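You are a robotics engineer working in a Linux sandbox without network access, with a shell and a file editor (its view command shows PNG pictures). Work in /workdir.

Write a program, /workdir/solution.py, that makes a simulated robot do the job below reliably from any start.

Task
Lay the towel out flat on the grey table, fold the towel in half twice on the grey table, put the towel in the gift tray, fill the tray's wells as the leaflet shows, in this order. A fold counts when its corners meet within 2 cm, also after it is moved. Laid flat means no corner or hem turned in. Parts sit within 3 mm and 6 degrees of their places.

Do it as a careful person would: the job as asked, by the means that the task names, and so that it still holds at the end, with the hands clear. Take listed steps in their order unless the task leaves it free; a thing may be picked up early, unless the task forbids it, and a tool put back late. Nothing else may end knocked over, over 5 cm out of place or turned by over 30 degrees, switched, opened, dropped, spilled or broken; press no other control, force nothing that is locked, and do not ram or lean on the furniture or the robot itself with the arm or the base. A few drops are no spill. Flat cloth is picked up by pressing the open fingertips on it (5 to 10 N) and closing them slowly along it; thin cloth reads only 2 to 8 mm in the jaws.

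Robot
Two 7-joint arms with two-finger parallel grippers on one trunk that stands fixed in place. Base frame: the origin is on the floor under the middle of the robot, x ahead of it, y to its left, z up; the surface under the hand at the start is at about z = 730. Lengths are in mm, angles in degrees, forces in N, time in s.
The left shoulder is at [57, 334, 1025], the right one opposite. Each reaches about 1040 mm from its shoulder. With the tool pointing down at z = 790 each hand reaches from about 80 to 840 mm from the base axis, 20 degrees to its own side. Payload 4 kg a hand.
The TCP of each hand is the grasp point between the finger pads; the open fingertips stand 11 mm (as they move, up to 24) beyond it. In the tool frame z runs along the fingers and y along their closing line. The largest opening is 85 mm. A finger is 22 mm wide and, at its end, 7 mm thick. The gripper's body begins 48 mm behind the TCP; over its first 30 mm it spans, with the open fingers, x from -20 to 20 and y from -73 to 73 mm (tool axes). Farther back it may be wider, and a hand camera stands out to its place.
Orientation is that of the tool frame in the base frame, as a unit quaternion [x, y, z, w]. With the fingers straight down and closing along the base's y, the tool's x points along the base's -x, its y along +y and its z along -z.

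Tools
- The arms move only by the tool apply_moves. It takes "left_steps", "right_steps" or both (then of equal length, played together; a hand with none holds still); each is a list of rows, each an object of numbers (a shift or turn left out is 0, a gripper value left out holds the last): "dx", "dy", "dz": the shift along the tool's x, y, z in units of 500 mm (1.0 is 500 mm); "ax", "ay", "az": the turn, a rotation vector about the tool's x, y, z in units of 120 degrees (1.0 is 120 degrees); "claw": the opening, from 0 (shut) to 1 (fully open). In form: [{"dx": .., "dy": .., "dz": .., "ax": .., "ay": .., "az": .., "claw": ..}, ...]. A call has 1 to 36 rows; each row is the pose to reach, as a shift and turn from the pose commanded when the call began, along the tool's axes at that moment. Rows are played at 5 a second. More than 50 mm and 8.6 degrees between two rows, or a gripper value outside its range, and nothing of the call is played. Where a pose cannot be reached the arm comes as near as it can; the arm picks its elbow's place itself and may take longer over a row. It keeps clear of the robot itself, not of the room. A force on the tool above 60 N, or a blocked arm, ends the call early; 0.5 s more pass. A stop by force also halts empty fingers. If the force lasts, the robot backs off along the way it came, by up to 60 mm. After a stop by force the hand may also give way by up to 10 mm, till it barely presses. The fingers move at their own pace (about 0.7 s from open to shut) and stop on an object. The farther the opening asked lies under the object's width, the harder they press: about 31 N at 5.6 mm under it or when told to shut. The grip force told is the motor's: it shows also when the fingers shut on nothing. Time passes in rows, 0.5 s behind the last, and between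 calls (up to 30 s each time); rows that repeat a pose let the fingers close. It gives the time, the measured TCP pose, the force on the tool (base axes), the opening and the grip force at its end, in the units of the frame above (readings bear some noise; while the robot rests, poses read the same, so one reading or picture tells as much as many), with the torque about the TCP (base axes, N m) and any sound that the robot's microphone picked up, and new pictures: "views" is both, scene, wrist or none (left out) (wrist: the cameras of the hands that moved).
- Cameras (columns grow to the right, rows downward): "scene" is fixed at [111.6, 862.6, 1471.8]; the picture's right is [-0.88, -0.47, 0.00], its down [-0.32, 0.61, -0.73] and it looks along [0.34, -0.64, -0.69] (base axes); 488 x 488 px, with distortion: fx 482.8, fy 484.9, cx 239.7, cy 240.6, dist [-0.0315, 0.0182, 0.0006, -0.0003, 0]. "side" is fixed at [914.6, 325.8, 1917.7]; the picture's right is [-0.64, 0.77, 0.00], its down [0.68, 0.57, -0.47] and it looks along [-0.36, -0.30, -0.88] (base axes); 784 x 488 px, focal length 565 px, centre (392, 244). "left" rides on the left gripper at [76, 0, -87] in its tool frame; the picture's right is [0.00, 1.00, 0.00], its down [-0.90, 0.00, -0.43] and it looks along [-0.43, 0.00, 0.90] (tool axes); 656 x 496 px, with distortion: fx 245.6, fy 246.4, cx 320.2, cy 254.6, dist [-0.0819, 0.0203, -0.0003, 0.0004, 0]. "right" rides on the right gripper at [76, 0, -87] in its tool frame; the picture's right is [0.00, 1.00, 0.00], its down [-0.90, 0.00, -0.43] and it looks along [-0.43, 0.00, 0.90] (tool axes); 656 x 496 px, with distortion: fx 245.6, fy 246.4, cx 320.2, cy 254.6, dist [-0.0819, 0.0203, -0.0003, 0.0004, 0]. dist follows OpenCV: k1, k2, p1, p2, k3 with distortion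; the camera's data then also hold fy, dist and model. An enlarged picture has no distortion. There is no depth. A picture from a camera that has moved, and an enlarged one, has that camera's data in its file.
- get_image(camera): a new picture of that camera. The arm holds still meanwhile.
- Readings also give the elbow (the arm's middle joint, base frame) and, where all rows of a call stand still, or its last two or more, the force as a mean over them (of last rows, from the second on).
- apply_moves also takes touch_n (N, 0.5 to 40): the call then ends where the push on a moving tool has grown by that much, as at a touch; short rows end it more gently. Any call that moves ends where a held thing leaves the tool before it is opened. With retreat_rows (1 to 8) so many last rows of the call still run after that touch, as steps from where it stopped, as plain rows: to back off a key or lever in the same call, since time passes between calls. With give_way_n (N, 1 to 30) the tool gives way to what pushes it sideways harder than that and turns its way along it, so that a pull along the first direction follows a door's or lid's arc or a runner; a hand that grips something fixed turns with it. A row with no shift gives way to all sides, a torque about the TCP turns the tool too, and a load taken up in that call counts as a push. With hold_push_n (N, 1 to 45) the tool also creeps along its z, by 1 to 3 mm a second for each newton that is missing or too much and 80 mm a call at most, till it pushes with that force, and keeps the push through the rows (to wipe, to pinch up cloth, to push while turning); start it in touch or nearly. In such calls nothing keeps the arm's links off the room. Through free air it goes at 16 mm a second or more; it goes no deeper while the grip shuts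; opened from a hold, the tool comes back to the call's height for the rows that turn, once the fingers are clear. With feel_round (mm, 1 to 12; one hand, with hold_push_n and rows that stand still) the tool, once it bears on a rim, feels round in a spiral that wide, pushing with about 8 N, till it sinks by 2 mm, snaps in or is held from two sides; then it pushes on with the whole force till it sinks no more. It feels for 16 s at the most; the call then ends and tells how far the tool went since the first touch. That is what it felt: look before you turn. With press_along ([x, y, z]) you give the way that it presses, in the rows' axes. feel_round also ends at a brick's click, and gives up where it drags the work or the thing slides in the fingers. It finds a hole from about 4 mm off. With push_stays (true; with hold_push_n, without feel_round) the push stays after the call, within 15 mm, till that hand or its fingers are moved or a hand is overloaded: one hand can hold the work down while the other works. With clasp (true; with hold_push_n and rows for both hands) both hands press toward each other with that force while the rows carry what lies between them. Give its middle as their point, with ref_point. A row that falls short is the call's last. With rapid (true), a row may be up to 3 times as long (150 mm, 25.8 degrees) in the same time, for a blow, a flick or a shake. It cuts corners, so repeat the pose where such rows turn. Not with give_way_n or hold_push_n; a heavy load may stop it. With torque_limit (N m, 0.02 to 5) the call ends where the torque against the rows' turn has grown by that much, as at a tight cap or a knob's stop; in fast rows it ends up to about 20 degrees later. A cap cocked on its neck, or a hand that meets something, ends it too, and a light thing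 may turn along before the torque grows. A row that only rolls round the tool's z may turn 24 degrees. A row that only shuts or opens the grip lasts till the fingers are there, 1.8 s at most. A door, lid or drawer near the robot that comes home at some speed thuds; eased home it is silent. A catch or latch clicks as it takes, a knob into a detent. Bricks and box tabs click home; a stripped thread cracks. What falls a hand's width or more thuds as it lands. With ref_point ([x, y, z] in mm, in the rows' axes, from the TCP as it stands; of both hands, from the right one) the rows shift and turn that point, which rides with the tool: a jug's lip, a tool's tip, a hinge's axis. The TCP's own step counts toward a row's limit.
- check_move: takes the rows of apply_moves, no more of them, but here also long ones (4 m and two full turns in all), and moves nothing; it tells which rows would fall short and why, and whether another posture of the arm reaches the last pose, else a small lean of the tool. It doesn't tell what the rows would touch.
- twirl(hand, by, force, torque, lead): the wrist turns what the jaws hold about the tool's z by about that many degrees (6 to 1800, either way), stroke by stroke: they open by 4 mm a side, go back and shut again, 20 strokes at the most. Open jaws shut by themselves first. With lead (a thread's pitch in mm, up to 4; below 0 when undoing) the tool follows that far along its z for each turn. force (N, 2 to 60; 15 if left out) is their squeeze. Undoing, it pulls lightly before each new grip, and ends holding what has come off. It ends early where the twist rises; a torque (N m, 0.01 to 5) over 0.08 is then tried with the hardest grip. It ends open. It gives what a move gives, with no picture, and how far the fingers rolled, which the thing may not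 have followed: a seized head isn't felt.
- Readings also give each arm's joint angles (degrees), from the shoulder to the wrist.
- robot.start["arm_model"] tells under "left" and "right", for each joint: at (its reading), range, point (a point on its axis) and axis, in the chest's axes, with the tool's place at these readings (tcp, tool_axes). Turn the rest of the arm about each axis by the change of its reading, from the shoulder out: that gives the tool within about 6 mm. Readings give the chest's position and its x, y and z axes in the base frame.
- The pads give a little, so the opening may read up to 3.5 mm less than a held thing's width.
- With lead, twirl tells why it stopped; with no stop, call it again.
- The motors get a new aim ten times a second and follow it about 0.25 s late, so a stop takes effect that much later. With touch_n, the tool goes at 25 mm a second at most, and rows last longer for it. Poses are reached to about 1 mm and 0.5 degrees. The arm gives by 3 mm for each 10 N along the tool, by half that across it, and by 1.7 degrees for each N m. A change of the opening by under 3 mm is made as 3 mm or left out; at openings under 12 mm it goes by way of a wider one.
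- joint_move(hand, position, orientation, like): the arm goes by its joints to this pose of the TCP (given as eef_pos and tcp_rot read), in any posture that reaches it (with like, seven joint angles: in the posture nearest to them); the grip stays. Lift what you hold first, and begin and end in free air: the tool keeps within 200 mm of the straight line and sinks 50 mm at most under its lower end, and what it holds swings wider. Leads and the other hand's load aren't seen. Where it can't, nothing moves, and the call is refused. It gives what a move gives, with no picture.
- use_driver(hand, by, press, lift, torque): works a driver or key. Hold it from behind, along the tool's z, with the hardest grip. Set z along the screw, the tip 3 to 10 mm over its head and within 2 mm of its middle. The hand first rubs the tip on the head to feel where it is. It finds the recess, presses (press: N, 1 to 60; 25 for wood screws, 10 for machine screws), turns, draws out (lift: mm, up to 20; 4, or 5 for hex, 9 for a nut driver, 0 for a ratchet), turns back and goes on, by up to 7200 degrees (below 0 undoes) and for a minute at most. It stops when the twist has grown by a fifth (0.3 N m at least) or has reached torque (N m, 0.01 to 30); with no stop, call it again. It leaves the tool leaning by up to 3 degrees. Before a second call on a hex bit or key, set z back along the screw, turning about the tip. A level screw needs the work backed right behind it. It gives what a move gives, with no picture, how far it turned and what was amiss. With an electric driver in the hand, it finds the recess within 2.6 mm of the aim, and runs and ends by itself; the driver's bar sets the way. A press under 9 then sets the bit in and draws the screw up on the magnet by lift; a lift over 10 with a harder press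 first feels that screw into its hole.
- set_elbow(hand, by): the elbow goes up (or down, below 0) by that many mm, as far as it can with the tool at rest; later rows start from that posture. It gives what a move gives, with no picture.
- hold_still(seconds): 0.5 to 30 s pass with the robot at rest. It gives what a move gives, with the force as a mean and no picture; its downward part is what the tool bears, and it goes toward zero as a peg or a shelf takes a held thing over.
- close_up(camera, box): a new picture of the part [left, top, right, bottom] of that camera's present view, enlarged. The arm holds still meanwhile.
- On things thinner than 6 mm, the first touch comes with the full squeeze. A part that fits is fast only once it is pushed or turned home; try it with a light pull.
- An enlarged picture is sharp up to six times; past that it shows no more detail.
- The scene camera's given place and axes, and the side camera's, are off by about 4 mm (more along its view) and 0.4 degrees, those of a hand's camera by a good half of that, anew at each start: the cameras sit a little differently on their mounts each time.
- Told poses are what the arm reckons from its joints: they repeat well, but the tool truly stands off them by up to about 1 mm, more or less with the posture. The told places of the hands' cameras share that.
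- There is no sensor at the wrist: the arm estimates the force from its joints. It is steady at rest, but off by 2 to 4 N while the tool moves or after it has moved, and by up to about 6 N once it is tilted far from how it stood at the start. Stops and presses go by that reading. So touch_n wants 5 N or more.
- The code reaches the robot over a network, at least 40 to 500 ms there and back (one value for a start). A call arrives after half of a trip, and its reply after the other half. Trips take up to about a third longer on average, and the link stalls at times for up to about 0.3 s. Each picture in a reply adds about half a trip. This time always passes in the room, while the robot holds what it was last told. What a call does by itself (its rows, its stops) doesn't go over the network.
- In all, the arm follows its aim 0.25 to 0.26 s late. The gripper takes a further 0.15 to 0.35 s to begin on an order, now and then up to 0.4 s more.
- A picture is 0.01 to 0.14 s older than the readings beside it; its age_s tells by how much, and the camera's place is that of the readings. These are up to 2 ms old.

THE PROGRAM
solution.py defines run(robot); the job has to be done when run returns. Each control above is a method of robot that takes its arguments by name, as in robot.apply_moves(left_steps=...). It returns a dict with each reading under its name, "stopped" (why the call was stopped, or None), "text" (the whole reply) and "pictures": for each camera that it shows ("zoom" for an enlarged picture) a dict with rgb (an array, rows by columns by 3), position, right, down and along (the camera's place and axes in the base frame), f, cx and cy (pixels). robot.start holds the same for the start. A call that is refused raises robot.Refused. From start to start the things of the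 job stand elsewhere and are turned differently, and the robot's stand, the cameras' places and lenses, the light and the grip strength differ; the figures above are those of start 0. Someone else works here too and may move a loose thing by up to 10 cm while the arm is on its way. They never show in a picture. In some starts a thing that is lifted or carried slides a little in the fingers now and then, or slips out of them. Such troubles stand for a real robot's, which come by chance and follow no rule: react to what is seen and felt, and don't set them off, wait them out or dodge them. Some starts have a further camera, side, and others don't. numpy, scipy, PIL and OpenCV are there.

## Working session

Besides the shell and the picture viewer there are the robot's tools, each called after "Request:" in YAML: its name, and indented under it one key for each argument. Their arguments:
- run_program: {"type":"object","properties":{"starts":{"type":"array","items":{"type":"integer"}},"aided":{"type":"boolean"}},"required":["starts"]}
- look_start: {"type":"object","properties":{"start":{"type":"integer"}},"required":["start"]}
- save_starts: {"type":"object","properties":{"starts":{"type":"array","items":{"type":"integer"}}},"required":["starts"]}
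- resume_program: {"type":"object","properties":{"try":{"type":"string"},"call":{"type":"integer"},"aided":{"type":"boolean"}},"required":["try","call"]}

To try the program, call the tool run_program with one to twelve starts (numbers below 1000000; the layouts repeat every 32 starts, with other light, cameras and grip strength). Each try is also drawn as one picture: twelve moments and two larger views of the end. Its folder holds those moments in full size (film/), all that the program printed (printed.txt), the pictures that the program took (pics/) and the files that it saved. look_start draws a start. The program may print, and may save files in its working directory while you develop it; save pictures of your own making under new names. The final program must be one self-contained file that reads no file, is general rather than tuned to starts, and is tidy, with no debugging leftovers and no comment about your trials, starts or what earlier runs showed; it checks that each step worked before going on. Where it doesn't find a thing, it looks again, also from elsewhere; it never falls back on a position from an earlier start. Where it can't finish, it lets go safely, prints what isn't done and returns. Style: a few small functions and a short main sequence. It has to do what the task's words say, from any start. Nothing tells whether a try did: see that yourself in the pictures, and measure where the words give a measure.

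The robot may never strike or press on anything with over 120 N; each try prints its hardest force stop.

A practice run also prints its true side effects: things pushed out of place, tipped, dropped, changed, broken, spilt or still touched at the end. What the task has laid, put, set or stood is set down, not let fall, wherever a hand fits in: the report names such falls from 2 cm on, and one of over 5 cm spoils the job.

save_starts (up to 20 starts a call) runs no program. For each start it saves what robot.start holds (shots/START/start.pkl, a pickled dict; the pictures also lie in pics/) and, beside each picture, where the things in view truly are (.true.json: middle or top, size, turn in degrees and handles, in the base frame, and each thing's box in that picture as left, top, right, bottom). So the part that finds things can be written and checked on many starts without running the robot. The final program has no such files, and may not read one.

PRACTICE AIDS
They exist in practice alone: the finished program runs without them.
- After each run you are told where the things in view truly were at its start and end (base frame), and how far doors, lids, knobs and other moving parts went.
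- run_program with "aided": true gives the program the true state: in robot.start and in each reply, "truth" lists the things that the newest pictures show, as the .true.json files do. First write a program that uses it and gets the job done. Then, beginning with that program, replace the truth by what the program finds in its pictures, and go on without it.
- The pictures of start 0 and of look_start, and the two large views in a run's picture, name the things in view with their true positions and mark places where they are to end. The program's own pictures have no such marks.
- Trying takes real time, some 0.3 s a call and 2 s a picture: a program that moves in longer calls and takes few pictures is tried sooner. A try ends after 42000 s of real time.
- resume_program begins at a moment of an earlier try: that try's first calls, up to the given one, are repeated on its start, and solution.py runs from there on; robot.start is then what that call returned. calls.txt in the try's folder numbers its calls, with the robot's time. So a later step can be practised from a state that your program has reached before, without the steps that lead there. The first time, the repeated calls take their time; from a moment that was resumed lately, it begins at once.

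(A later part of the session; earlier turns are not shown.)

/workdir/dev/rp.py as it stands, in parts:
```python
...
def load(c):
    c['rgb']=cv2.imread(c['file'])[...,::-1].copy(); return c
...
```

```bash
cd /workdir && head -c 29000 src/c_cloth.py
```

```text
# ---------------------------------------------------------------- seeing the towel

TOWEL = np.array([293, 410])
HALVED, PACKET = TOWEL[::-1] / (2, 1), TOWEL[::-1] / 2
CORNERS = np.array([[-1, -1], [1, -1], [1, 1], [-1, 1]])


class Towel:
    """The towel's outline on a level plane."""

    def __init__(self, cam, low, high, z=TABLE + 3):
        self.plan = Plan(cam, low, high, z)
        maps = tints(self.plan.rgb)
        self.teal = morph((maps[1] < -.3) & (maps[2] > -.25) & self.plan.seen, cv2.MORPH_OPEN, 1)
        bodies = blobs(morph(self.teal, cv2.MORPH_CLOSE, 11), 3000)
        self.mask = None
        if bodies:
            self.trace(bodies[0], maps)

    def trace(self, body, maps):
        """Adds the pale stripes and hems to the teal body."""
        around = morph(body, cv2.MORPH_DILATE, 30)
        table = ~morph(body, cv2.MORPH_DILATE, 12) & (abs(maps[1:]) < .2).all(0)
        _, red, blue = (image - blurred(image * table, 20) / (blurred(table, 20) + 1e-6) for image in maps)
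        narrow = morph(maps[0], cv2.MORPH_TOPHAT, 12)
        stripes = (narrow > .13) & (maps[0] > .12) | (narrow - blue > .17) & (blue < -.05) & (narrow > .03)
        mask = around & ((red < -.17) & (blue > -.25) | stripes & (blue > -.35) & (red < .15))
        mask = morph(morph(mask, cv2.MORPH_CLOSE, 3), cv2.MORPH_OPEN, 2) | morph(body, cv2.MORPH_ERODE, 4)
        self.body, self.mask = body, ndimage.binary_fill_holes(blobs(mask)[0])
        self.ring = self.plan.places(outline(self.mask))
        self.middle = self.plan.xy[self.mask].mean(0)
        self.share = self.mask.sum() / TOWEL.prod()
        dy, dx = np.gradient(blurred(self.teal, 1.5))
        ways = (dx + 1j * dy) ** 2 * morph(self.mask, cv2.MORPH_ERODE, 5)
        self.grain = [blurred(part, 7) for part in (ways.real, ways.imag, abs(ways))]

    def spot(self, site, tip, along, depth):
        """Where to pinch close to a tip so that both fingers, closing across a way, bear on cloth."""
        grid = np.dstack(np.meshgrid(np.arange(-34, 35), np.arange(-34, 35)))
        patch = (abs(grid @ along) < 13) & (abs(grid @ across(along)) < 31)
        cover = cv2.filter2D(self.mask.astype(np.float32), -1, patch / patch.sum())
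        x, y = np.moveaxis(self.plan.xy, -1, 0)
        free = self.mask & (x > site.near + 15) & (x < site.far) & (y > site.right + 28 + 22 * abs(along[0]))
        merit = cover - .008 * abs(length(self.plan.xy - tip) - depth) + 9 * free
        return self.plan.xy.reshape(-1, 2)[merit.argmax()]

    def tips(self):
        return cv2.approxPolyDP(cv2.convexHull(self.ring.astype(np.float32)), 5, True)[:, 0].astype(float)

    def hem_share(self, tips):
        """How much of the line between two tips the stripes meet squarely, as they do a long hem that lies on top."""
        along = unit(tips[1] - tips[0])
        band = np.linspace(*tips, 40)[:, None] + np.outer(np.arange(-24, 25, 6), across(along))
        real, imag, total = (self.plan.at(image, band) for image in self.grain)
        return (((real - 1j * imag) * (along @ (1, 1j)) ** 2).real > .75 * total + .001).any(1).mean()

    def corners(self):
        """Where the sides of a four-sided outline meet, from the near right corner on by the far right one."""
        frame = turning(nearest(cv2.minAreaRect(self.ring.astype(np.float32))[2], 0, 90))
        corners = []
        for signs in CORNERS:
            local = self.ring @ frame * signs
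            away, lines = local.max(0) - local, []
            for k in (0, 1):
                side = (away[:, k] > np.maximum(away[:, 1 - k], 15)) & (away[:, k] < 100) & (away[:, 1 - k] < 70)
                lines.append(cv2.fitLine(self.ring[side].astype(np.float32), cv2.DIST_L1, 0, .01, .01).reshape(2, 2)
                             if side.sum() > 10 else np.array([frame[:, k], self.middle]))
            normals = np.array([across(way) for way, _ in lines])
            corners.append(np.linalg.lstsq(normals, [n @ line[1] for n, line in zip(normals, lines)], rcond=None)[0])
        return np.array(corners)

    def blunt(self):
        """How far the outline stays from each corner."""
        return np.array([length(self.ring - corner).min() for corner in self.corners()])

    def is_oblong(self, size, under, over, sharp=12):
        """Whether the outline has four sharp corners and sides of about these lengths."""
        corners = self.corners()
        excess = length(corners - np.roll(corners, -1, 0)) - np.tile(size, 2)
        return (excess > -np.resize(under, 4)).all() and excess.max() < over and (self.blunt() < sharp).all()

    def box(self):
        """The corners of the least rectangle round the teal body, in the same order."""
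        box = cv2.boxPoints(cv2.minAreaRect(self.plan.xy[self.body].astype(np.float32)))
        return box[(box @ CORNERS.T).argmax(0)]

    def has_flap(self):
        """Whether part of a packet's top is turned back, so that its stripes cross the others."""
        _, along = sides_at(self.box(), 0)
        real, imag, total = (image[morph(self.body, cv2.MORPH_ERODE, 8)] for image in self.grain)
        return total[((real - 1j * imag) * (along @ (1, 1j)) ** 2).real < 0].sum() > .12 * total.sum()


def see_towel(hands, site, height=430, turn=0):
    """The towel on the table, looked for farther afield if it is not where it is worked on."""
    for wider, aside in ((0, 0), (90, 0), (90, 220)):
        low, high = (site.near - 20, site.right - 30 + aside), (site.far + 30 + wider, site.right + 550 + aside)
        towel = Towel(hands.look("left" if low[1] > -275 else "right", low, high, height, turn=turn), low, high)
        if towel.mask is not None:
            return towel
    raise Failed("the towel was not found on the table")


def two_views(hands, site):
    """The towel as seen with the hand turned both ways, which evens out how its camera is mounted."""
    return [see_towel(hands, site, 480, turn) for turn in (-90, 90)]


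def sides_at(corners, k):
    """The ways from a near corner along the hem and along the side edge."""
    return unit(corners[3 - k] - corners[k]), unit(corners[k ^ 1] - corners[k])


def shortfall(hands, corners, k, z=TABLE + 3, slant=0):
    """How far within the side edge a folded towel's top layer ends near a corner, at the hem and a stripe farther on.

    On a whole layer the stripes run square to that edge; where the layer ends, they break off. Seen at a slant
    from outside, a layer that stands up falls shorter. The corner itself, as seen from close by, comes last.
    """
    inward, along = sides_at(corners, k)
    middle = corners[k] + 20 * inward + 28 * along
    hand = "left" if middle[1] > -100 else "right"
    cam = hands.look(hand, middle - 50, middle + 50, 290, z, aside=-290 * slant * inward)
    u, v = np.meshgrid(np.arange(-16, 72, .5), np.arange(-24, 62, .5))
    places, inner = corners[k] + np.outer(v, inward) + np.outer(u, along), (v > 15) & (u > 8)
    red, green = (shades(cam, blurred(cam["rgb"][..., c], .7), places, z).reshape(u.shape) + 6 for c in (0, 1))
    tint = np.log(red / green)
    teal = morph(tint < np.percentile(tint[inner], (25, 92)).mean(), cv2.MORPH_OPEN, 1)
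    side = np.percentile(np.where(teal, v, v.max()).min(0)[u[0] > 12], 20)
    hem = np.median(np.where(teal, u, u.max()).min(1)[v[:, 0] > side + 15])
    dv, du = np.gradient(blurred(red, 1.5) / np.ptp(np.percentile(red[inner], (25, 92))))
    broken = ndimage.binary_opening((abs(dv) > np.maximum(abs(du), .08)) & (u > hem - 9), np.ones((1, 9)))
    shorts = [v[broken & part].max(initial=side) - side for part in (u < hem + 20, u > hem + 24)]
    return *shorts, corners[k] + side * inward + hem * along


def best_tips(towel, side):
    """The two tips that likeliest end a long hem, rather on a given side, and how much of that hem shows.

    Where no hem shows, they are the tips farthest apart.
    """
    pairs = [np.array(tips) for tips in itertools.combinations(towel.tips(), 2)]
    spans = np.array([length(first - second) for first, second in pairs])
    shown = np.array([towel.hem_share(tips) for tips in pairs]) * (spans > 240)
    sides = (np.mean(pairs, axis=1) - towel.middle) @ side
    k = np.argmax(np.minimum(shown, .8) - abs(spans - 405) / 400 + sides / 3000 - (shown < .4))
    return (pairs[k], shown[k]) if shown[k] >= .4 else (pairs[spans.argmax()], 0)


# ---------------------------------------------------------------- handling the towel

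LEFT_HAND_LIMIT = -475       # the left hand works in a tray whose middle is no farther right than this
PATIENCE = 2400              # s, after which the towel is not spread again


def on_cloth(hand, xy, up, yaw, lean=(0, 0)):
    """The pose with both fingertips this far above the table; it leans only across their closing line."""
    p = in_reach(hand, pose(xy, TABLE + up, yaw, lean), heading(yaw))
    return shifted(p, z=6 * np.sin(np.radians(length(p[4:]))))


def pair_of(first, second, up, bound_for=None):
    """Poses for the hands at two places, closing across the line between them; back to back if these are close."""
    out, y = unit(first - second), (first + (second if bound_for is None else bound_for))[1]
    if (out[1] if abs(out[1]) > .35 else out[0] * y) < 0:
        first, second, out = second, first, -out
    span, poses = length(first - second), {}
    for hand, xy, way in (("left", first, -out), ("right", second, out)):
        easy = easy_yaw(hand, xy)
        yaw = nearest(bearing(way), easy)
        if span > 240 or abs(yaw - easy) > 165:
            yaw = nearest(yaw, easy + (nearest(bearing(out), 90) - 90) / 2, 180)
        poses[hand] = on_cloth(hand, xy, up, yaw, 7 * way * (span < 170))
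    return kept_apart(poses)


def kept_apart(poses):
    """The poses, with the nearer hand leaning as well where the farther one's wrist would lean into it."""
    near, far = sorted(BOTH, key=lambda hand: poses[hand][0])
    way = unit(poses[far][:2] - poses[near][:2])
    wrists = {hand: p[:2] - WRIST * axes(p)[:2, 2] for hand, p in poses.items()}
    lean = np.degrees(max(0, 178 - length(wrists[far] - wrists[near])) / WRIST)
    return {**poses, near: poses[near] + pose((0, 0), lean / 10, 0, lean * way)}


def holding(hands):
    return [hand for hand in BOTH if 1 < hands.width(hand) < 15]


def closing(spot, openings, way=0 * X, lower=0):
    """Poses that keep the fingertips on the cloth as they shut or part.

    Where a way is given, the finger on that side rests at the spot and the other one moves, that much lower.
    """
    for k, opening in enumerate(openings):
        short = np.hypot(57, 5.5) - np.sqrt(57 ** 2 - (opening / 2 - 5.5) ** 2)     # parted fingers reach less far
        tilt = lower * min(1 / (opening + 7), .05)
        shift = -way * opening / 2 if way.any() else k % 2 * 1.5 * heading(spot[3])
        yield spot + pose(shift, -short - tilt * opening / 2, 0, np.degrees(tilt) * way)


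def come_down(hands, goals, opening):
    """Sets the parted fingertips down gently; returns whether they got there."""
    ways = {hand: [shifted(goal, z=up) for up in (22, 8, 3, 0)] for hand, goal in goals.items()}
    return not (hands.travel({hand: shifted(goal, z=45) for hand, goal in goals.items()}, claw=opening)
                or hands.move(ways, step=25, wait=2))


def shut_along(hands, spots, openings, scoop):
    hands.play({hand: list(closing(spot, openings, *scoop))[1:] for hand, spot in spots.items()}, openings[1:], {})
    hands.grip(spots, 0)


def pinch(hands, spots, opening=48, *scoop, thickest=np.inf):
    """Presses the fingertips on the cloth and shuts them slowly; returns whether all these hands hold it.

    Jaws that stay wider apart than the thickest have a layer wedged across them, so they part and shut again.
    """
    if not come_down(hands, {hand: next(closing(spot, [opening], *scoop)) for hand, spot in spots.items()}, opening):
        return False
    shut_along(hands, spots, np.linspace(opening, 0, opening // 4 + 1), scoop)
    for wide in (28, 36, 44):
        wedged = {hand: spot for hand, spot in spots.items() if hands.width(hand) > thickest}
        if wedged:
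            shut_along(hands, wedged, [*range(8, wide, 4), *range(wide, -1, -4)], scoop)
    return set(spots) <= set(holding(hands))


def let_go(hands, which, opening=40):
    hands.move({hand: hands.aim[hand] for hand in which}, claw=opening)
    hands.lift([hand for hand in which if hands.aim[hand][2] < TABLE + 200], 70, step=25)


def take_tips(hands, site, towel, tips):
    for depth, up in ((0, -1.5), (35, -3)):
        spots = pair_of(*(towel.spot(site, tip, unit(tips[0] - tips[1]), depth) for tip in tips), up)
        if length(spots["left"][:2] - spots["right"][:2]) < 120 or not all(map(reaches, BOTH, spots.values())):
            return False
        if pinch(hands, spots):
            return True
        let_go(hands, BOTH)
    return False


def gap_of(hands):
    return hands.aim["left"][:2] - hands.aim["right"][:2]


def middle_of(hands):
    return (hands.aim["left"][:2] + hands.aim["right"][:2]) / 2


def lead(hands, path, step=25, rigid=False, wait=0):
    """Leads both hands along (middle, height, gap from the right hand to the left one, and maybe a lean along x).

    Led rigidly, they keep their leans along the gap.
    """
    steps, before = [], unit(gap_of(hands))
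    for middle, up, gap, *lean in path:
        poses = {}
        for hand in BOTH:
            yaw = hands.aim[hand][3] + nearest(bearing(gap) - bearing(before), 0)
            own = hands.aim[hand][4:] @ before if rigid else -7 * SIDE[hand] * (length(gap) < 170)
            p = pose(middle + SIDE[hand] * gap / 2, TABLE + up, yaw, sum(lean) * X + own * unit(gap))
            poses[hand] = in_reach(hand, in_reach(hand, p, across(unit(gap))))
        steps.append(kept_apart(poses))
    return hands.move({hand: [poses[hand] for poses in steps] for hand in BOTH}, step=step, wait=wait)


def hang_up(hands, site):
    """Lifts the towel clear of the table, with the hands side by side."""
    gap, middle = gap_of(hands), middle_of(hands)
    turn = nearest(90 - bearing(gap), 0)
    return lead(hands, [(middle + t * (site.middle - middle), 100 + 250 * t, turning(t * turn) @ gap)
                        for t in (0, .33, .67, 1)], 35)


def stretch(hands, most):
    """Parts the hands step by step till the cloth begins to pull."""
    pulls = []
    while length(gap_of(hands)) < most and len(holding(hands)) == 2:
        if hands.move({hand: shifted(hands.aim[hand], 6 * SIDE[hand] * Y) for hand in BOTH}, wait=1):
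            return
        pulls.append((hands.force("right") - hands.force("left"))[1] / 2)
        if pulls[-1] > np.median(pulls) + 2.5:
            return


def lay_down(hands, site, to_edge):
    """Draws the hanging towel out on the table; the hem that hangs over the near edge cannot stay turned in.

    Toward that edge, the lower hem lands at a shallow slope, so that it opens even if it is curled.
    """
    gap = gap_of(hands)
    y = max(site.middle[1], min(site.right + 50 + gap[1] / 2, 345))
    if to_edge:
        path = ((340, 315, 0, 0), (340, 295, 0, 0), (340, 285, 0, 0), (330, 272, 0, 0), (185, 214, 0, 0),
                (125, 162, 0, 0), (15, 25, 0, -12), (-10, 14, 0, -15))
    else:
        path = ((-25, 320, 0, 0), (-25, 240, 0, 0), (-25, 235, 0, 0), (70, 215, 0, 0), (283, 15, 0, 0), (303, 3, 40, 0))
    return lead(hands, [(np.array([site.near + x, y]), up, gap - slack * Y, lean) for x, up, slack, lean in path], 30)


def trail(hands, site, hand):
    """Lets the towel hang from one hand and lays it down, so that the corner that hung lowest comes to lie bare."""
    way, yaw = -SIDE[hand] * Y, nearest(90, easy_yaw(hand, site.middle), 180)
    path = [in_reach(hand, pose(site.middle + on * way, TABLE + up, yaw))
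            for on, up in ((-230, 490), (-215, 420), (-140, 330), (150, 20), (170, 3))]
    let_go(hands, [OTHER[hand]])
    hands.travel({hand: hands.aim[hand], **hands.out_of_way(hand, path[-1][1])})
    hands.move({hand: path}, step=30)


def set_down(hands, site):
    """Lets go of the towel, lowering it onto the free table first if it hangs."""
    held = holding(hands)
    if any(hands.aim[hand][1] < site.right + 20 for hand in held):
        hands.lift(held, 80, step=20)
        by = site.right + 60 - min(hands.aim[hand][1] for hand in held)
        hands.move({hand: in_reach(hand, pose(hands.aim[hand][:2] + by * Y, *hands.aim[hand][2:4]))
                    for hand in held}, step=20)
    if any(hands.aim[hand][2] > TABLE + 20 for hand in held):
        hands.move({hand: in_reach(hand, pose(np.maximum(hands.aim[hand][:2], (site.near + 60, site.right + 40)),
                                              TABLE + 12, hands.aim[hand][3])) for hand in held}, step=20)
    let_go(hands, BOTH)


def shake_out(hands, site, towel):
    """Takes as few layers as it can at the near left tip and lets the others fall open."""
    tip = max(towel.tips(), key=lambda tip: tip[1] - 2 * tip[0])
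    xy = towel.spot(site, tip, Y, 0)
    hand = "left" if xy[1] > -200 else "right"
    for up in (11, 8.5, 6, 4, 2.5, 1, -2):
        if pinch(hands, {hand: on_cloth(hand, xy, up, nearest(90, easy_yaw(hand, xy), 180))}):
            trail(hands, site, hand)
            break
    set_down(hands, site)


def spread(hands, site, towel, tips, whole_hem, turned_over):
    """Lifts the towel by two tips, draws them apart and lays it down."""
    if not take_tips(hands, site, towel, tips):
        return shake_out(hands, site, see_towel(hands, site))
    to_edge = whole_hem and ((towel.middle - tips[0]) @ across(gap_of(hands)) < 0) != turned_over
    if not hang_up(hands, site):
        stretch(hands, length(gap_of(hands)) + 5 if whole_hem else 445)
    if len(holding(hands)) == 2 and not lay_down(hands, site, to_edge):
        return let_go(hands, BOTH)
    if holding(hands):
        trail(hands, site, min(holding(hands), key=hands.width))
    set_down(hands, site)


def draw_in(hands, site, towel):
    """Slides a towel that hangs over the near edge onto the table, pressing on its far corners."""
    inner = towel.plan.xy[morph(towel.mask, cv2.MORPH_ERODE, 24)]
    spots = np.array([inner[np.argmax(inner @ (1, side))] for side in (.8, -.8)])
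    if length(spots[0] - spots[1]) < 150:
        spots = towel.middle + np.array([75 * Y, -75 * Y])
    goals = spots + np.outer(np.clip(site.far - 42 - spots[:, 0], 5, 140), X)
    path = [pair_of(*spots, up) for up in (30, 15, 5, -2)] + [pair_of(*goals, up) for up in (-2, 15)]
    hands.travel(path[0], TABLE + 60, claw=30)
    hands.move({hand: [step[hand] for step in path[1:]] for hand in BOTH}, step=15)


def on_table(hands, site):
    """A view of the towel, after drawing in what hangs over the near edge."""
    towel = see_towel(hands, site)
    for _ in range(2):
        if towel.ring[:, 0].min() < site.near + 8 and towel.ring[:, 0].max() < site.far - 25:
            draw_in(hands, site, towel)
            towel = see_towel(hands, site)
    return towel


def rub(hands, xy, way, up, openings, higher=0):
    """One finger holds the cloth down at a place while the other one, along a way from it, moves to these openings."""
    spots = {hand: on_cloth(hand, xy, up, nearest(bearing(way) + 90, easy_yaw(hand, xy), 180)) for hand in BOTH}
    hand = min(BOTH, key=lambda hand: (not reaches(hand, spots[hand]), abs(length(xy - SHOULDER[hand][:2]) - 450)))
    path = list(closing(spots[hand], openings, -way, -higher))
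    if come_down(hands, {hand: path[0]}, openings[0]):
        hands.play({hand: path[:1] + path + path[-1:] * 2}, [*openings] + 3 * [openings[-1]], {})
        if openings[-1] < 30:
            hands.move({hand: shifted(path[-1], z=6)})
            hands.move({hand: shifted(path[-1], -6 * way, 8)}, claw=openings[-1] + 12, wait=3)
    hands.lift([hand], 45, step=25)


def smooth_corner(hands, corners, k, up):
    """Sweeps a corner flat that stands up."""
    way = -unit(sum(sides_at(corners, k)))
    rub(hands, corners[k] - 52 * way, way, up, range(4, 60, 5), .7)


def lay_flat(hands, site, afresh):
    """Spreads the towel pass by pass, at least once if afresh, and shakes it out where that leads nowhere.

    A corner that sweeping does not flatten is tucked under, so the next pass turns the towel over.
    """
    blind = nearly = 0
    for passes in itertools.count():
        towel, tucked = on_table(hands, site), False
        if towel.is_oblong(TOWEL, 12, 20, sharp=25) and towel.blunt().max() > 6:
            for k in np.flatnonzero(towel.blunt() > 6):
                smooth_corner(hands, towel.corners(), k, -.5)
            towel = see_towel(hands, site)
            tucked = towel.blunt().max() >= 8.5
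        if towel.is_oblong(TOWEL, (7, 12), 20, sharp=8.5) and (passes or not afresh):
            return
        if hands.now["clock"] > PATIENCE:
            raise Failed("the towel would not lie flat and fold evenly")
        tips, shown = best_tips(towel, X if nearly == 2 else -X)
        blind, nearly = 0 if shown else blind + 1, nearly + (towel.share > .85)
        if blind > 2 or nearly > 4 or any(towel.is_oblong(size, 25, 35, sharp=25) for size in (HALVED, PACKET)):
            shake_out(hands, site, towel)
            blind = nearly = 0
        else:
            whole_hem = shown >= .6 and towel.share > .55 and length(tips[0] - tips[1]) > 340
            spread(hands, site, towel, tips, whole_hem, tucked)


def draw_out(hands, way, goal, hang, path, step=18):
    """Lifts the pinched towel till it hangs, and draws it out along a way, the crease to a goal.

    The path gives distances before the goal, with heights. Where the arms meet as they rise, the hands turn lower down.
    Returns whether both hands still hold the towel.
    """
    gap, middle = 1.01 * gap_of(hands), middle_of(hands)
    square = length(gap) * across(way) * np.sign(across(way) @ (unit(gap) + Y / 2))
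    turn = nearest(bearing(square) - bearing(gap), 0)
    landing = [(goal - way * back, up, square) for back, up in path]
    for shares in (((.5, 0), (1, 0), (1, .33), (1, .67)), ((.6, .1), (.65, .4), (.9, .7))):
        rising = [(middle, up * hang, turning(t * turn) @ gap) for up, t in (*shares, (1, 1))]
        if not lead(hands, rising + landing[:1], rigid=True, wait=10):
            return not lead(hands, landing[1:], step, rigid=True) and len(holding(hands)) == 2
    return False


def slip_off(hands, way, opening, farther=0):
    """Opens the fingers while the hands move on, so that they do not push the cloth back, and lifts them."""
    on = np.append(np.array([.2, .2, .2, .2, .5, .75, 1, 1]) * opening / 2, opening / 2 + np.linspace(0, farther, 3))
    hands.play({hand: [in_reach(hand, shifted(hands.aim[hand], by * way), way) for by in on] for hand in BOTH},
               5 + np.minimum(2 * on, opening), {})
    hands.lift(BOTH, 70, step=20)


def corners_of(views):
    return np.mean([towel.corners() for towel in views], axis=0)


def first_fold(hands, site):
    """Halves the towel's length; its ends go down past the table's edge first, so that they cannot turn in."""
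    corners = corners_of(two_views(hands, site))
    ends = (corners[[0, 1]] + corners[[3, 2]]) / 2
    spots = pair_of(*(ends + np.outer((14, -14), unit(ends[1] - ends[0]))), -.5)
    if not pinch(hands, spots, thickest=6) or max(map(hands.width, BOTH)) > 6:
        return False
    goal = np.array([site.far - 65, max(-100, site.right + (220 if site.right < 0 else 194))])
    edge = goal[0] - site.near
    if not draw_out(hands, X, goal, 227, ((edge + 25, 217), (edge + 25, 155), (edge - 60, 145), (20, 25), (0, 9))):
        return False
    slip_off(hands, X, 36)
    return True


def inside(edge, opposite, depth):
    """Two places just within the ends of an edge, this far toward the opposite edge."""
    inward = (opposite - edge) / length(opposite - edge)[:, None]
    return edge + np.outer((15, -15), unit(edge[1] - edge[0])) + depth * inward


def facing(edge, opposite):
    """The way square to an edge that leads toward the opposite one."""
    way = across(unit(edge[1] - edge[0]))
    return way * np.sign(way @ (opposite - edge)[0])


def lay_over(hands, targets):
    """Carries the held edge in a low arc to two places; returns whether both hands still hold it."""
    start, goal, gap = middle_of(hands), targets.mean(0), gap_of(hands)
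    last = unit(targets[1] - targets[0]) * length(gap) * np.sign((targets[1] - targets[0]) @ gap)
    angles = np.array([20, 45, 70, 95, 120, 145, 165, 180])
    arc = [(start + (1 - cos) / 2 * (goal - start), 78 * sin + angle / 15, gap + (1 - cos) / 2 * (last - gap))
           for angle, (cos, sin) in zip(angles, heading(angles).T)]
    return not lead(hands, arc, 20, rigid=True, wait=2) and len(holding(hands)) == 2


def square_up(hands, site):
    """Slides the top layer of the once folded towel till its sides meet the lower one's; returns the corners, or None.

    One finger stops the lower layer's edge while the other one draws the top layer toward it.
    """
    smoothed = set()
    for tries_left in (3, 2, 1, 0):
        views = two_views(hands, site)
        corners = corners_of(views)
        hems_apart = length(corners[[0, 3]] - corners[[1, 2]]).max() > HALVED[0] + 10
        if hems_apart or not views[0].is_oblong(HALVED, (9, 13), 22, sharp=(12, 20, 20, 12)):
            return None
        at_hem, (right, left) = np.transpose([shortfall(hands, corners, k)[:2] for k in (0, 3)])
        curled = {k for k, more in zip((0, 3), at_hem - (right, left)) if more > 6} - smoothed
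        if not tries_left or not curled and right < 11 and left < 4:
            return corners if max(*at_hem, right, left) < 14 else None
        for k in curled:
            smooth_corner(hands, corners, k, .5)
            smoothed.add(k)
        if not curled:
            k, short, stop = (0, right - 6, 6) if right - 7 > left else (3, left, 0)
            inward, along = sides_at(corners, k)
            openings = np.arange(min(short, 14) + 20, 14, -3.2)
            rub(hands, corners[k] + stop * inward + 13 * along, inward, -2, openings, 2.8)


def second_fold(hands, corners):
    """Halves the towel's width by scooping up its right side and laying it on the left one, where it is swept flat."""
    edge, goal = corners[[0, 1]], corners[[3, 2]]
    way = -facing(goal, edge)
    spots = pair_of(*inside(edge, goal, 45), -1, goal.mean(0))
    if not pinch(hands, spots, 58, facing(edge, goal), 2.8, thickest=7.4):
        return False
    if not lay_over(hands, inside(goal, edge, 55)):
        return False
    slip_off(hands, way, 44, 24)
    for xy in np.linspace(*inside(goal, edge, 60)[::-1], 3):
        rub(hands, xy, way, 2, range(4, 80, 5), 3)
    return True


def crimp(hands, edge, inward, up):
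    """Bends the top layer's edge, which the fingers have left curled up, the other way for a moment."""
    rub(hands, edge + 38 * inward, -inward, up, (*range(15, 45, 5), 40, 35, 30, 25, 25, *range(25, 55, 5)))


def jog(hands, corners, by, floor, higher):
    """One finger holds a packet's edge down while the other one, this much higher, draws the top layers toward it."""
    inward, along = sides_at(corners, 3)
    openings = np.arange(by + 25, 25, -3.2) + 15 * (higher > 6)
    rub(hands, corners[3] + 9 * along + 7 * inward, inward, floor + .3, openings, higher)


def overhangs(hands, corners):
    """Whether an upper layer juts out and hides the lower ones; alone under the holding finger, it slides along."""
    short, _, before = shortfall(hands, corners, 3, TABLE + 2, .5)
    corners = corners + before - corners[3]
    jog(hands, corners, np.clip(short, 12, 30), 0, 5.2)
    return (before - shortfall(hands, corners, 3, TABLE + 2, .5)[2]) @ sides_at(corners, 3)[0] > 6.5


def even_up(hands, corners, floor, crimped):
    """Draws a packet's top layers out over the lower ones; returns how far the top corner then falls short."""
    (inward, along), first, smoothed = sides_at(corners, 3), corners[3], False
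    for higher in (5.2, 4.2, 7.2, 3.4, 2.8, 6.2, None):
        at_hem, farther, corner = shortfall(hands, corners, 3, TABLE + floor + 2, .5)
        short, corners = max(at_hem, farther - 8), corners + corner - corners[3]
        curled = at_hem > farther + 6 and not smoothed
        if crimped and short < 13.5 and not curled or higher is None or short > 45 or (first - corner) @ inward > 35:
            return short
        smoothed = curled
        if curled:
            smooth_corner(hands, corners, 3, floor + 1.5)
        elif not crimped and (short < 13.5 or higher < 4):
            crimp(hands, corner + 9 * along + max(short, 9) * inward, inward, floor + 1)
            crimped = True
        else:
            jog(hands, corners, short, floor, higher)


def corners_meet(hands, corners, floor, crimped):
    """Whether a packet can be evened up well enough; late in the job, less margin is asked for."""
    return even_up(hands, corne
```

```bash
cd /workdir && tail -c +29001 src/c_cloth.py
```

```text
rs, floor, crimped) <= (15.5 if hands.now["clock"] < PATIENCE / 2 else 18)


def slide_tray(hands, site, by):
    """Draws the tray to the left by its wall from inside, or pushes it to the right from outside."""
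    site.measure_tray(hands, 0)
    if abs(by) > 20:
        way = np.sign(by) * Y
        start = in_reach("right", pose(site.in_tray(Y * (TRAY[1] / 2 - 3) - 22 * way), TABLE + 16, site.tray[2] - 270))
        hands.travel({"right": shifted(start, z=40)}, claw=70)
        hands.move({"right": [start, shifted(start, by * Y + 8 * way), shifted(start, by * Y)]}, step=8)
        hands.lift(["right"], 70)
        site.tray[1] += by
        site.measure_tray(hands, 0)


def to_tray(hands, site):
    """Scoops up the last crease and draws the towel over the wall into the tray.

    Its hems trail all the way, so that they can neither turn in nor shift against each other.
    """
    crease, hems = see_towel(hands, site).corners()[np.array([[0, 1], [3, 2]])]
    goal, way, inward = site.in_tray(BED - (10, 30)), turning(site.tray[2]) @ -Y, facing(crease, hems)
    spots = {hand: shifted(p, 42 * inward) for hand, p in pair_of(*inside(crease, hems, 26), .5, goal).items()}
    if pinch(hands, spots, 80, inward, 3.5):
        start, gap = middle_of(hands), gap_of(hands)
        square = length(gap) * across(way) * np.sign(across(way) @ gap)
        path = [(start + 12 * way, 30, gap), (start + 40 * way, 62, gap)]
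        path += [(goal - back * way, up, square) for back, up in ((170, 62), (110, 62), (50, 48), (20, 30), (0, 19))]
        if not lead(hands, path, 15, rigid=True):
            slip_off(hands, way, 44, 24)
            return hands.part()
    set_down(hands, site)


def towel_at_tray(hands, site):
    middle = site.in_tray(BED)
    return Towel(hands.look("right", middle - 180, middle + 180, 330), middle - 180, middle + 180, TRAY_FLOOR + 8)


def packet_in_tray(hands, site):
    """The packet's corners if it lies whole and smooth within its compartment, else None."""
    towel = towel_at_tray(hands, site)
    if towel.mask is None or towel.has_flap():
        return None
    box, inside = towel.box(), abs(site.from_tray(towel.plan.xy[towel.body]) - BED) < (142, 120)
    sides = length(box[0] - box[[1, 3]])
    return box if inside.all() and (sides > (168, 130)).all() and (sides < (228, 172)).all() else None


def settles_in_tray(hands, site):
    """Evens the packet up in the tray; returns whether it lies well."""
    corners = packet_in_tray(hands, site)
    if corners is None or not corners_meet(hands, corners, TRAY_FLOOR - TABLE, True):
        return False
    return packet_in_tray(hands, site) is not None


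def out_of_tray(hands, site):
    """Lifts a towel that lies badly in the tray, or on its rim, back onto the table."""
    towel = towel_at_tray(hands, site)
    if towel.mask is not None:
        places = towel.plan.xy[morph(towel.body, cv2.MORPH_ERODE, 8)]
        places = places[(abs(site.from_tray(places) - BED) < (95, 85)).all(-1)]
        if len(places):
            xy = places[places[:, 1].argmax()]
            if any(pinch(hands, {"right": on_cloth("right", xy, up, -90)}) for up in (10, 6)):
                hands.lift(["right"], 300, step=25)
                trail(hands, site, "right")
            set_down(hands, site)
            site.measure_tray(hands, 0)


def fold_and_pack(hands, site):
    """Folds the flat towel twice and puts it in the tray; returns what went wrong, or None."""
    if not first_fold(hands, site):
        return "the hands did not hold the towel through the first fold"
    corners = square_up(hands, site)
    if corners is None:
        return "the first fold came out uneven"
    if not second_fold(hands, corners):
        return "the hands did not hold the towel through the second fold"
    towel = see_towel(hands, site)
    if not towel.is_oblong(PACKET, 14, 24, sharp=20) or towel.has_flap():
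        return "the second fold came out askew"
    if overhangs(hands, towel.box()) or not corners_meet(hands, towel.box(), 0, False):
        return "the corners did not meet in the second fold"
    too_far = max(0, LEFT_HAND_LIMIT - site.tray[1])
    slide_tray(hands, site, too_far)
    to_tray(hands, site)
    slide_tray(hands, site, -too_far)
    if not settles_in_tray(hands, site):
        out_of_tray(hands, site)
        return "the folds came apart on the way to the tray"
```

```bash
cd /workdir && cat src/d_seeparts.py; cat src/b_site.py | sed -n 1,140p; cat dev/mo.py
```

```text
# ---------------------------------------------------------------- seeing the parts

THREAD = {"teal": (-.4, 0), "yellow": (.1, -.7), "cream": (0, -.15)}      # tints of red and blue


class Part:
    """A spool, block or soap bar: its middle, the bearing of its first side, and its sides with the upright one last.

    The first side of a part that lies is the one that should be upright.
    """

    def __init__(self, kind, xy, turn, size, threads=(), doubt=0.):
        self.kind, self.name, self.xy, self.turn, self.size = kind, kind, xy, turn, size
        self.threads, self.doubt = list(threads), doubt

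    @property
    def stands(self):
        return self.size[2] == SIZE[self.kind][2]


def onto(cam, points, z):
    """Where points appear on a level plane."""
    rays = points - cam["position"]
    return cam["position"][:2] + rays[:, :2] * (z - cam["position"][2]) / rays[:, 2:]


def fit_block(plan, patch, kind, fallen):
    """The block whose outline best covers a patch; it stands unless it may have fallen."""
    ways = heading(np.arange(0, 360, 7.5))
    ring = plan.places(outline(patch))
    extent, fits = (ring @ ways).max(0), []
    wide, deep, high = SIZE[kind]
    for size in {SIZE[kind], (high, wide, deep), (high, deep, wide)} if kind in fallen else [SIZE[kind]]:
        box = np.array(list(itertools.product((-.5, .5), (-.5, .5), (0, 1)))) * size

        def misfit(v):
            corners = np.column_stack([v[:2] + box[:, :2] @ turning(v[2]).T, TABLE + box[:, 2]])
            return np.append((onto(plan.cam, corners, plan.z) @ ways).max(0) + v[3] - extent, 2 * v[3])

        turn = min(range(0, 180, 6), key=lambda a: abs(misfit(np.array([*ring.mean(0), a, 0]))).sum())
        fit = optimize.least_squares(misfit, [*ring.mean(0), turn, 0], loss="soft_l1", f_scale=.5)
        fits.append(Part(kind, fit.x[:2], fit.x[2], size, doubt=abs(fit.fun).mean() + .2 * (size != SIZE[kind])))
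    return min(fits, key=lambda part: part.doubt)


def blocks_in(cam, low, high, fallen):
    """Cedar blocks and soap bars: patches of their colour, with or without the faces that the light has paled."""
    plan = Plan(cam, low, high, TABLE + 22, 1.5)
    bright, red, blue = tints(plan.rgb)
    glare = morph(bright, cv2.MORPH_TOPHAT, 30) > .2
    colours = {"cedar": ((red > .15) & (blue < 0) & (-blue < 1.3 * red), (red > .1) & (blue < 0) & (-blue < 2 * red),
                         red - blue > .17),
               "soap": ((blue > .12) & (red > .04), (blue > .12) & (red > .04), red + 2 * blue > .18)}
    for kind, (pure, typical, pale) in colours.items():
        for mask, bridge in ((pure, 2), (pure | pale, 2), (pure | pale, 7), (pure | pale | glare, 2)):
            for patch in blobs(morph(morph(mask, cv2.MORPH_CLOSE, bridge), cv2.MORPH_OPEN, 2), 1000):
                if typical[patch].mean() > .2 and patch.sum() < 12000 and plan.shows_whole(patch):
                    yield fit_block(plan, patch, kind, fallen)


def thread_of(plan, xy):
    """The colour of a standing spool's thread, if the camera sees past its flange and it is not washed out."""
    facing = bearing(plan.cam["position"][:2] - xy)
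    points = np.array([[*(xy + 12 * heading(facing + a)), TABLE + z] for a in (-30, 0, 30) for z in range(8, 36, 3)])
    places = onto(plan.cam, points, plan.z)
    places = places[(length(places - xy) > 18) & (plan.at(plan.rgb[..., 1], places) < 240)]
    return [[np.median(plan.at(image, places)) for image in tints(plan.rgb)[1:]]] if len(places) > 9 else []


def spools_in(cam, low, high):
    """Standing spools, known by the dark bore in their bright flange."""
    plan = Plan(cam, low, high, TABLE + SIZE["spool"][2], 2)
    bright, red, blue = tints(plan.rgb)
    smooth = cv2.GaussianBlur(bright, (0, 0), 1.5)
    ring = cv2.circle(np.zeros((49, 49), np.uint8), (24, 24), 19, 1, 9)
    flange = cv2.erode(np.where(plan.seen, smooth, -1), ring, borderValue=-1)
    depth = (flange - smooth) * (flange > -.25) * (cv2.dilate(abs(red), ring) < .2) * (cv2.dilate(blue, ring) < .15)
    for row, column in np.argwhere((depth > .28) & (depth == cv2.dilate(depth, disc(24)))):
        around = np.s_[max(row - 14, 0):row + 15, max(column - 14, 0):column + 15]
        weight = np.clip(flange[row, column] - depth[row, column] / 2 - smooth[around], 0, depth[row, column] / 4)
        xy = np.average(plan.xy[around].reshape(-1, 2), axis=0, weights=weight.ravel())
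        unevenness = cv2.dilate(smooth, ring)[row, column] - flange[row, column]
        yield Part("spool", xy, 0, SIZE["spool"], thread_of(plan, xy), 4 * unevenness / depth[row, column])


def lying_spools_in(cam, low, high, name, others):
    """The spool of this colour if it lies: thread with an edge on either side, between two pale flanges."""
    plan = Plan(cam, low, high, TABLE + 20)
    maps = bright, red, blue = tints(plan.rgb)
    thread = {"teal": red < -.12, "yellow": blue < -.7, "cream": (abs(red) < .2) & (abs(blue + .22) < .25)}[name]
    thread &= np.all([plan.seen] + [length(plan.xy - part.xy) > 22 for part in others], axis=0)
    slopes, pale = np.stack(np.gradient(maps, axis=(2, 1)), -1), bright + np.minimum(blue, 0)
    grid, matches = np.dstack(np.meshgrid(np.arange(-30, 31), np.arange(-30, 31))), []

    def mean(image, turn, middle, half):
        box = (abs(grid @ turning(turn) - middle) < half).all(-1)
        return cv2.filter2D(image.astype(np.float32), -1, box / box.sum())

    for turn in range(0, 180, 6):
        on, off = (np.tanh(12 * np.linalg.norm(slopes @ way, axis=0)) for way in turning(turn).T)
        sides, ends = (morph(np.maximum(edge, 0), cv2.MORPH_DILATE, 2) for edge in (off - on, on - off))
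        match = mean(thread, turn, (0, 0), (16, 10))
        for s in (1, -1):
            flange = mean(pale, turn, (21 * s, 0), (1.5, 11)) - mean(pale, turn, (13 * s, 0), (3, 10))
            match *= mean(sides, turn, (0, 13 * s), (16, 1)) * mean(ends, turn, (23 * s, 0), (1, 12))
            match *= np.clip(.5 + 2 * flange, 0, 1)
        matches.append((match.max(), turn, plan.xy.reshape(-1, 2)[match.argmax()]))
    match, turn, xy = max(matches, key=lambda found: found[0])
    if match > .1:
        yield Part("spool", xy, turn, SIZE["spool"][::-1], [THREAD[name]], 2.5 - 2 * match)


def merged(parts):
    """The best of the sightings at each place, with all the thread colours seen there."""
    kept = []
    for part in sorted((p for p in parts if p.doubt < 2.5), key=lambda p: p.doubt):
        twin = next((p for p in kept if length(p.xy - part.xy) < 22), None)
        if twin:
            twin.threads += part.threads
        else:
            kept.append(part)
    return kept


def parts_in(cam, low, high, fallen):
    """The parts that a picture shows in a rectangle, the surest first; only those named as fallen may lie."""
    parts = merged([*spools_in(cam, low, high), *blocks_in(cam, low, high, fallen)])
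    lying = [p for name in SPOOLS if name in fallen for p in lying_spools_in(cam, low, high, name, parts)]
    return merged(parts + lying)


def kind_of(name):
    return "spool" if name in SPOOLS else name


def likeliest(parts, wanted):
    """No more of the surest parts of each kind than are wanted."""
    kinds = list(map(kind_of, wanted))
    return [part for kind in dict.fromkeys(kinds) for part in [p for p in parts if p.kind == kind][:kinds.count(kind)]]


def name_spools(spools, names):
    """Gives the spools the names that suit their threads best; a single one of unknown colour gets the last name."""
    known = [p for p in spools if p.threads]
    order = min(itertools.permutations(names),
                key=lambda order: sum(length(np.mean(p.threads, 0) - THREAD[n]) ** 2 for p, n in zip(known, order)))
    for part, name in zip(known + [p for p in spools if not p.threads and len(known) == len(names) - 1], order):
        part.name = name


# ---------------------------------------------------------------- the table and the tray

TRAY = np.array([282, 286])
RIM, TRAY_FLOOR, WELL_FLOOR = TABLE + 30, TABLE + 5, TABLE + 10
SPOOLS = ("teal", "yellow", "cream")
SIZE = {"cedar": (28, 28, 44), "soap": (54, 26, 45), **dict.fromkeys(("spool", *SPOOLS), (30, 30, 46))}
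NAMES = (*SPOOLS, "cedar", "cedar", "soap")                          # the leaflet's order of filling
WELLS = tuple(zip(NAMES, (-112.5, -71.5, -30.5, 9.5, 48.5, 100.5)))  # their wells, along the row
WELL_ROW = -114              # the row, from the tray's middle
BED = np.array([0, 26])      # middle of the towel's compartment, from the tray's middle


class Site:
    """Where the tray and the free part of the table beside it are."""

    def __init__(self, hands):
        hands.untwist()
        self.find_tray(hands, (480, -300), (560, -80), (480, -520))
        self.far = hands.free_to = self.tray[0] + TRAY[0] / 2 + 12
        hands.travel({"left": in_reach("left", pose((self.tray[0], self.right + 450), TABLE + 375, 180))})
        plan = Plan(hands.picture("left"), (self.far - 430, self.right + 30), (self.far, self.right + 850), TABLE, .5)
        self.near = first_edge(plan, 0, -1, self.far - 300, slice(0, 250))
        self.left = first_edge(plan, 1, 1, self.right + 600, slice(70, None))
        self.middle = np.array([(self.near + self.far) / 2, np.clip(self.right + 245, -160, 340)])

    def find_tray(self, hands, *places):
        for x, y in places:
            hands.travel({"right": in_reach("right", pose((x, y), TABLE + 375, -180)),
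                          "left": in_reach("left", pose((440, y + 620), TABLE + 375, 180))}, TABLE + 280, claw=85)
            match, self.tray = tray_in(hands.picture("right"), (120, -980), (900, 330))
            if match > 1:
                self.right = max(self.in_tray(TRAY / 2)[1], self.in_tray(TRAY / (-2, 2))[1])
                return
        raise Failed("the gift tray was not found")

    def measure_tray(self, hands, filled):
        """Finds the tray anew and fixes its place by the wells that are still empty."""
        self.find_tray(hands, *(self.tray[:2] + (20, y) for y in (0, -120, 120)))
        row = self.in_tray((0, WELL_ROW))
        cam = hands.look("right", row - (150, 60), row + (150, 60), 300, RIM)
        self.tray, _ = fit_wells(cam, self.tray, range(filled, len(WELLS)))

    def relay(self):
        """The place beside the tray where the hands pass parts to each other."""
        return np.array([self.middle[0], np.clip(80, self.right + 90, self.right + 450)])

    def from_tray(self, xy):
        return (xy - self.tray[:2]) @ turning(self.tray[2])

    def well(self, k):
        return self.in_tray((WELLS[k][1], WELL_ROW))

    def in_tray(self, xy):
        """A place given from the tray's middle along its sides."""
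        return self.tray[:2] + turning(self.tray[2]) @ xy


def well_rim(k):
    """Points on a well's rim, from the tray's middle, with their outward normals."""
    name, x = WELLS[k]
    half = np.array(SIZE[name][:2]) / 2 + .5
    if name in SPOOLS:
        normals = heading(np.arange(0, 360, 9)).T
        return (x, WELL_ROW) + half * normals, normals
    sides = [(n, t) for n in (X, Y, -X, -Y) for t in np.linspace(-.8, .8, 10)]
    return np.array([(x, WELL_ROW) + half * (n + t * across(n)) for n, t in sides]), np.array([n for n, _ in sides])


def tray_in(cam, low, high):
    """Rough middle and turn of the tray within a rectangle, with the match: a wooden square with a row of holes."""
    plan = Plan(cam, low, high, RIM, .5)
    bright, red, blue = tints(plan.rgb)
    wood, best = np.clip(red - blue, 0, .35) * plan.seen, (0, None)
    for turn in range(-24, 25, 3):
        x, y = np.meshgrid(np.arange(-170, 171, 2), np.arange(-170, 171, 2))
        x, y = np.moveaxis(np.dstack([x, y]) @ turning(turn), -1, 0)
        square = (abs(x) < TRAY[0] / 2) & (abs(y) < TRAY[1] / 2)
        strip = (abs(x) < TRAY[0] / 2 - 4) & (abs(y - WELL_ROW) < 24)
        holes = sum(length(np.dstack([(x - at) / SIZE[name][0], (y - WELL_ROW) / SIZE[name][1]])) < .55
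                    for name, at in WELLS)
        match = cv2.matchTemplate(wood, square.astype(np.float32), cv2.TM_CCOEFF_NORMED)
        pattern = (strip * (holes[strip].mean() - holes)).astype(np.float32)
        match += np.clip(cv2.matchTemplate(bright, pattern, cv2.TM_CCORR) / (pattern ** 2).sum(), 0, .3) * 2
        _, score, _, at = cv2.minMaxLoc(match)
        if score > best[0]:
            best = score, np.array([*(plan.places(at)[0] + 170), turn])
    return best


def fit_wells(cam, tray, which):
    """The tray's middle and turn that lay these empty wells' rims on a picture's edges, and how clear they are."""
    rims, normals = map(np.vstack, zip(*map(well_rim, which)))
    middle, bright = rims.mean(0), tints(cam["rgb"], np.ones(cam["rgb"].shape[:2], bool))[0]

    def contrast(v, gap):
        ring = [v[:2] + (rims - middle + side * normals) * (1 + v[3] / 100) @ turning(v[2]).T for side in (gap, -gap)]
        outer, inner = (shades(cam, bright, xy, RIM) for xy in ring)
        return np.tanh(6 * (outer - inner)).mean() - .002 * (v[2] - tray[2]) ** 2 - .002 * v[3] ** 2

    v = np.array([*(tray[:2] + turning(tray[2]) @ middle), tray[2], 0])
    nearby = [v + (x, y, 0, 0) for x, y in itertools.product(range(-16, 17, 2), repeat=2)]
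    v = max(nearby, key=lambda u: contrast(u, 2.5))
    for gap in (2.5, 1.2, .6):
        v = maximise(lambda u: contrast(u, gap), v, gap / 2)
    turn = v[2] if len(which) > 1 else tray[2]
    return np.array([*(v[:2] - turning(turn) @ middle), turn]), contrast(v, 1.5)


def first_edge(plan, axis, way, start, band):
    """Where the table ends: the first long straight edge met when going from a start along an axis."""
    maps = tints(plan.rgb)
    steps = np.gradient(maps[:, band] if axis == 0 else maps[:, :, band], axis=2 - axis)
    strength = abs(np.median(steps, axis=1 + axis)).sum(0)
    places = plan.xy[0, :, 0] if axis == 0 else plan.xy[:, 0, 1]
    strength[(places - start) * way < 0] = 0
    peaks = (strength > .35 * strength.max()) & (strength == ndimage.maximum_filter1d(strength, 7))
    return way * min(way * places[peaks])

import sys,glob,pickle,cv2,numpy as np
# mo.py RUN:n,n,n ... one row per argument
rows=[]
for a in sys.argv[1:]:
    run,ns=a.split(':'); ims=[]
    for n in ns.split(','):
        f=glob.glob('runs/%s/s%02d_*.pkl'%(run.replace('_','_start'),int(n)))[0]; im=pickle.load(open(f,'rb'))['cam']['rgb'][...,::-1]
        im=cv2.resize(im,(320,240),interpolation=cv2.INTER_AREA); cv2.putText(im,run[4:]+':'+n,(4,18),0,.6,(0,0,255),2); ims.append(im)
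    rows.append(ims)
w=max(map(len,rows)); cv2.imwrite('dev/m.jpg',np.vstack([np.hstack(r+[0*r[0]]*(w-len(r))) for r in rows]))
```

```bash
cd /workdir && cat > dev/pl2.py <<'E'
import sys,json,glob,numpy as np
d='runs/171_start'+sys.argv[1]
calls=[l.split() for l in open(d+'/calls.txt') if l[0].isdigit()]
pc=[c for c in calls if c[3] in('close_up','get_image')]
fs=sorted([f for f in glob.glob(d+'/pics/*.json') if not f.split('/')[-1].startswith('000')],key=lambda f:int(f.split('/')[-1].split('_')[0]))
print(len(pc),len(fs))
for c,f in zip(pc,fs):
    if float(sys.argv[2])<=float(c[1])<=float(sys.argv[3]):
        j=json.load(open(f)); p=np.array(j['position']);a=np.array(j['along'])
        print(c[0],c[1],f.split('/')[-1][:-5],p.round().astype(int),(p+a*(750-p[2])/a[2])[:2].round().astype(int))
E
python3 dev/pl2.py 245 900 1130; python3 dev/pl2.py 251 1050 1280; python3 dev/pl2.py 243 290 430
```

```text
193 193
410 902.2 463_zoom [ 304 -412  946] [ 304 -505]
412 908.3 465_zoom [ 305 -563  946] [ 305 -469]
414 912.5 467_zoom [433  81 961] [334  80]
424 935.3 478_zoom [ 362 -432  913] [ 284 -432]
434 957.8 488_zoom [685 337 950] [590 337]
443 975.6 497_zoom [ 342 -412  946] [ 343 -505]
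445 981.6 499_zoom [ 343 -564  944] [ 342 -470]
447 985.9 502_zoom [433  80 963] [331  81]
460 1011.1 515_right [ 469 -375 1215] [ 247 -372]
462 1013.7 517_zoom [ 424 -490 1028] [ 291 -489]
464 1016.0 519_zoom [ 436 -374 1130] [ 254 -374]
466 1020.7 521_zoom [ 404  262 1131] [220 264]
468 1026.1 523_zoom [ 684  260 1129] [501 262]
470 1032.1 525_zoom [ 402  -44 1131] [219 -42]
472 1037.5 527_zoom [ 675  -41 1134] [517 -53]
474 1043.3 530_zoom [ 403  136 1130] [221 138]
476 1048.6 532_zoom [ 683  135 1129] [500 137]
478 1053.3 534_zoom [ 436 -374 1129] [ 254 -374]
480 1058.6 536_zoom [ 404  262 1131] [220 264]
482 1064.0 538_zoom [ 684  260 1130] [501 262]
484 1070.2 540_zoom [ 401  -43 1130] [218 -42]
486 1075.6 542_zoom [ 676  -41 1134] [516 -53]
488 1081.3 544_zoom [ 403  137 1131] [221 138]
490 1086.7 546_zoom [ 683  135 1130] [500 136]
492 1091.4 548_zoom [ 436 -374 1128] [ 255 -374]
494 1096.8 550_zoom [ 404  262 1131] [221 263]
496 1102.2 553_zoom [ 684  260 1129] [501 261]
498 1108.3 555_zoom [ 402  -44 1131] [219 -43]
500 1113.7 557_zoom [ 676  -40 1133] [516 -54]
502 1119.4 559_zoom [ 403  136 1131] [221 138]
504 1124.8 561_zoom [ 683  135 1129] [502 137]
506 1129.4 563_zoom [ 436 -374 1129] [ 255 -374]
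171 171
454 1053.0 510_zoom [534  80 959] [434  80]
464 1077.3 521_zoom [ 422 -434  911] [ 345 -433]
476 1106.2 533_zoom [491 380 949] [397 371]
485 1125.5 543_zoom [ 403 -413  945] [ 403 -507]
487 1131.8 545_zoom [ 403 -565  945] [ 403 -471]
489 1136.3 547_zoom [534  80 960] [434  80]
499 1160.9 557_zoom [ 464 -434  912] [ 386 -434]
508 1183.7 566_zoom [ 808  170 1035] [844 297]
514 1194.0 573_zoom [ 533 -373 1129] [ 353 -375]
516 1201.8 575_zoom [ 505  261 1130] [324 263]
518 1207.6 577_zoom [ 777  264 1136] [625 260]
520 1212.5 579_zoom [ 652  244 1131] [471 244]
522 1215.6 581_zoom [ 802  412 1142] [692 421]
524 1220.5 583_zoom [ 809  172 1040] [848 301]
530 1228.4 589_zoom [ 532 -373 1129] [ 353 -374]
532 1235.4 591_zoom [ 505  262 1130] [323 262]
534 1241.2 593_zoom [ 778  263 1135] [624 260]
536 1246.0 595_zoom [ 652  244 1131] [471 246]
538 1249.1 598_zoom [ 802  413 1141] [690 421]
540 1255.0 600_zoom [ 808  173 1039] [846 302]
546 1263.4 606_zoom [ 532 -373 1129] [ 353 -374]
548 1270.4 608_zoom [ 504  261 1130] [323 261]
550 1276.2 610_zoom [ 777  263 1135] [624 259]
179 179
149 299.7 181_zoom [ 622  127 1162] [429 126]
151 303.3 184_zoom [ 560   55 1211] [559 273]
153 309.1 186_zoom [ 559  198 1211] [560 -23]
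171 346.5 206_zoom [ 623  126 1161] [427 128]
182 373.0 218_zoom [ 624  127 1161] [428 126]
186 384.5 223_zoom [ 623  127 1161] [428 126]
188 388.1 225_zoom [ 559   56 1211] [560 273]
190 393.9 227_zoom [ 559  199 1211] [560 -22]
```

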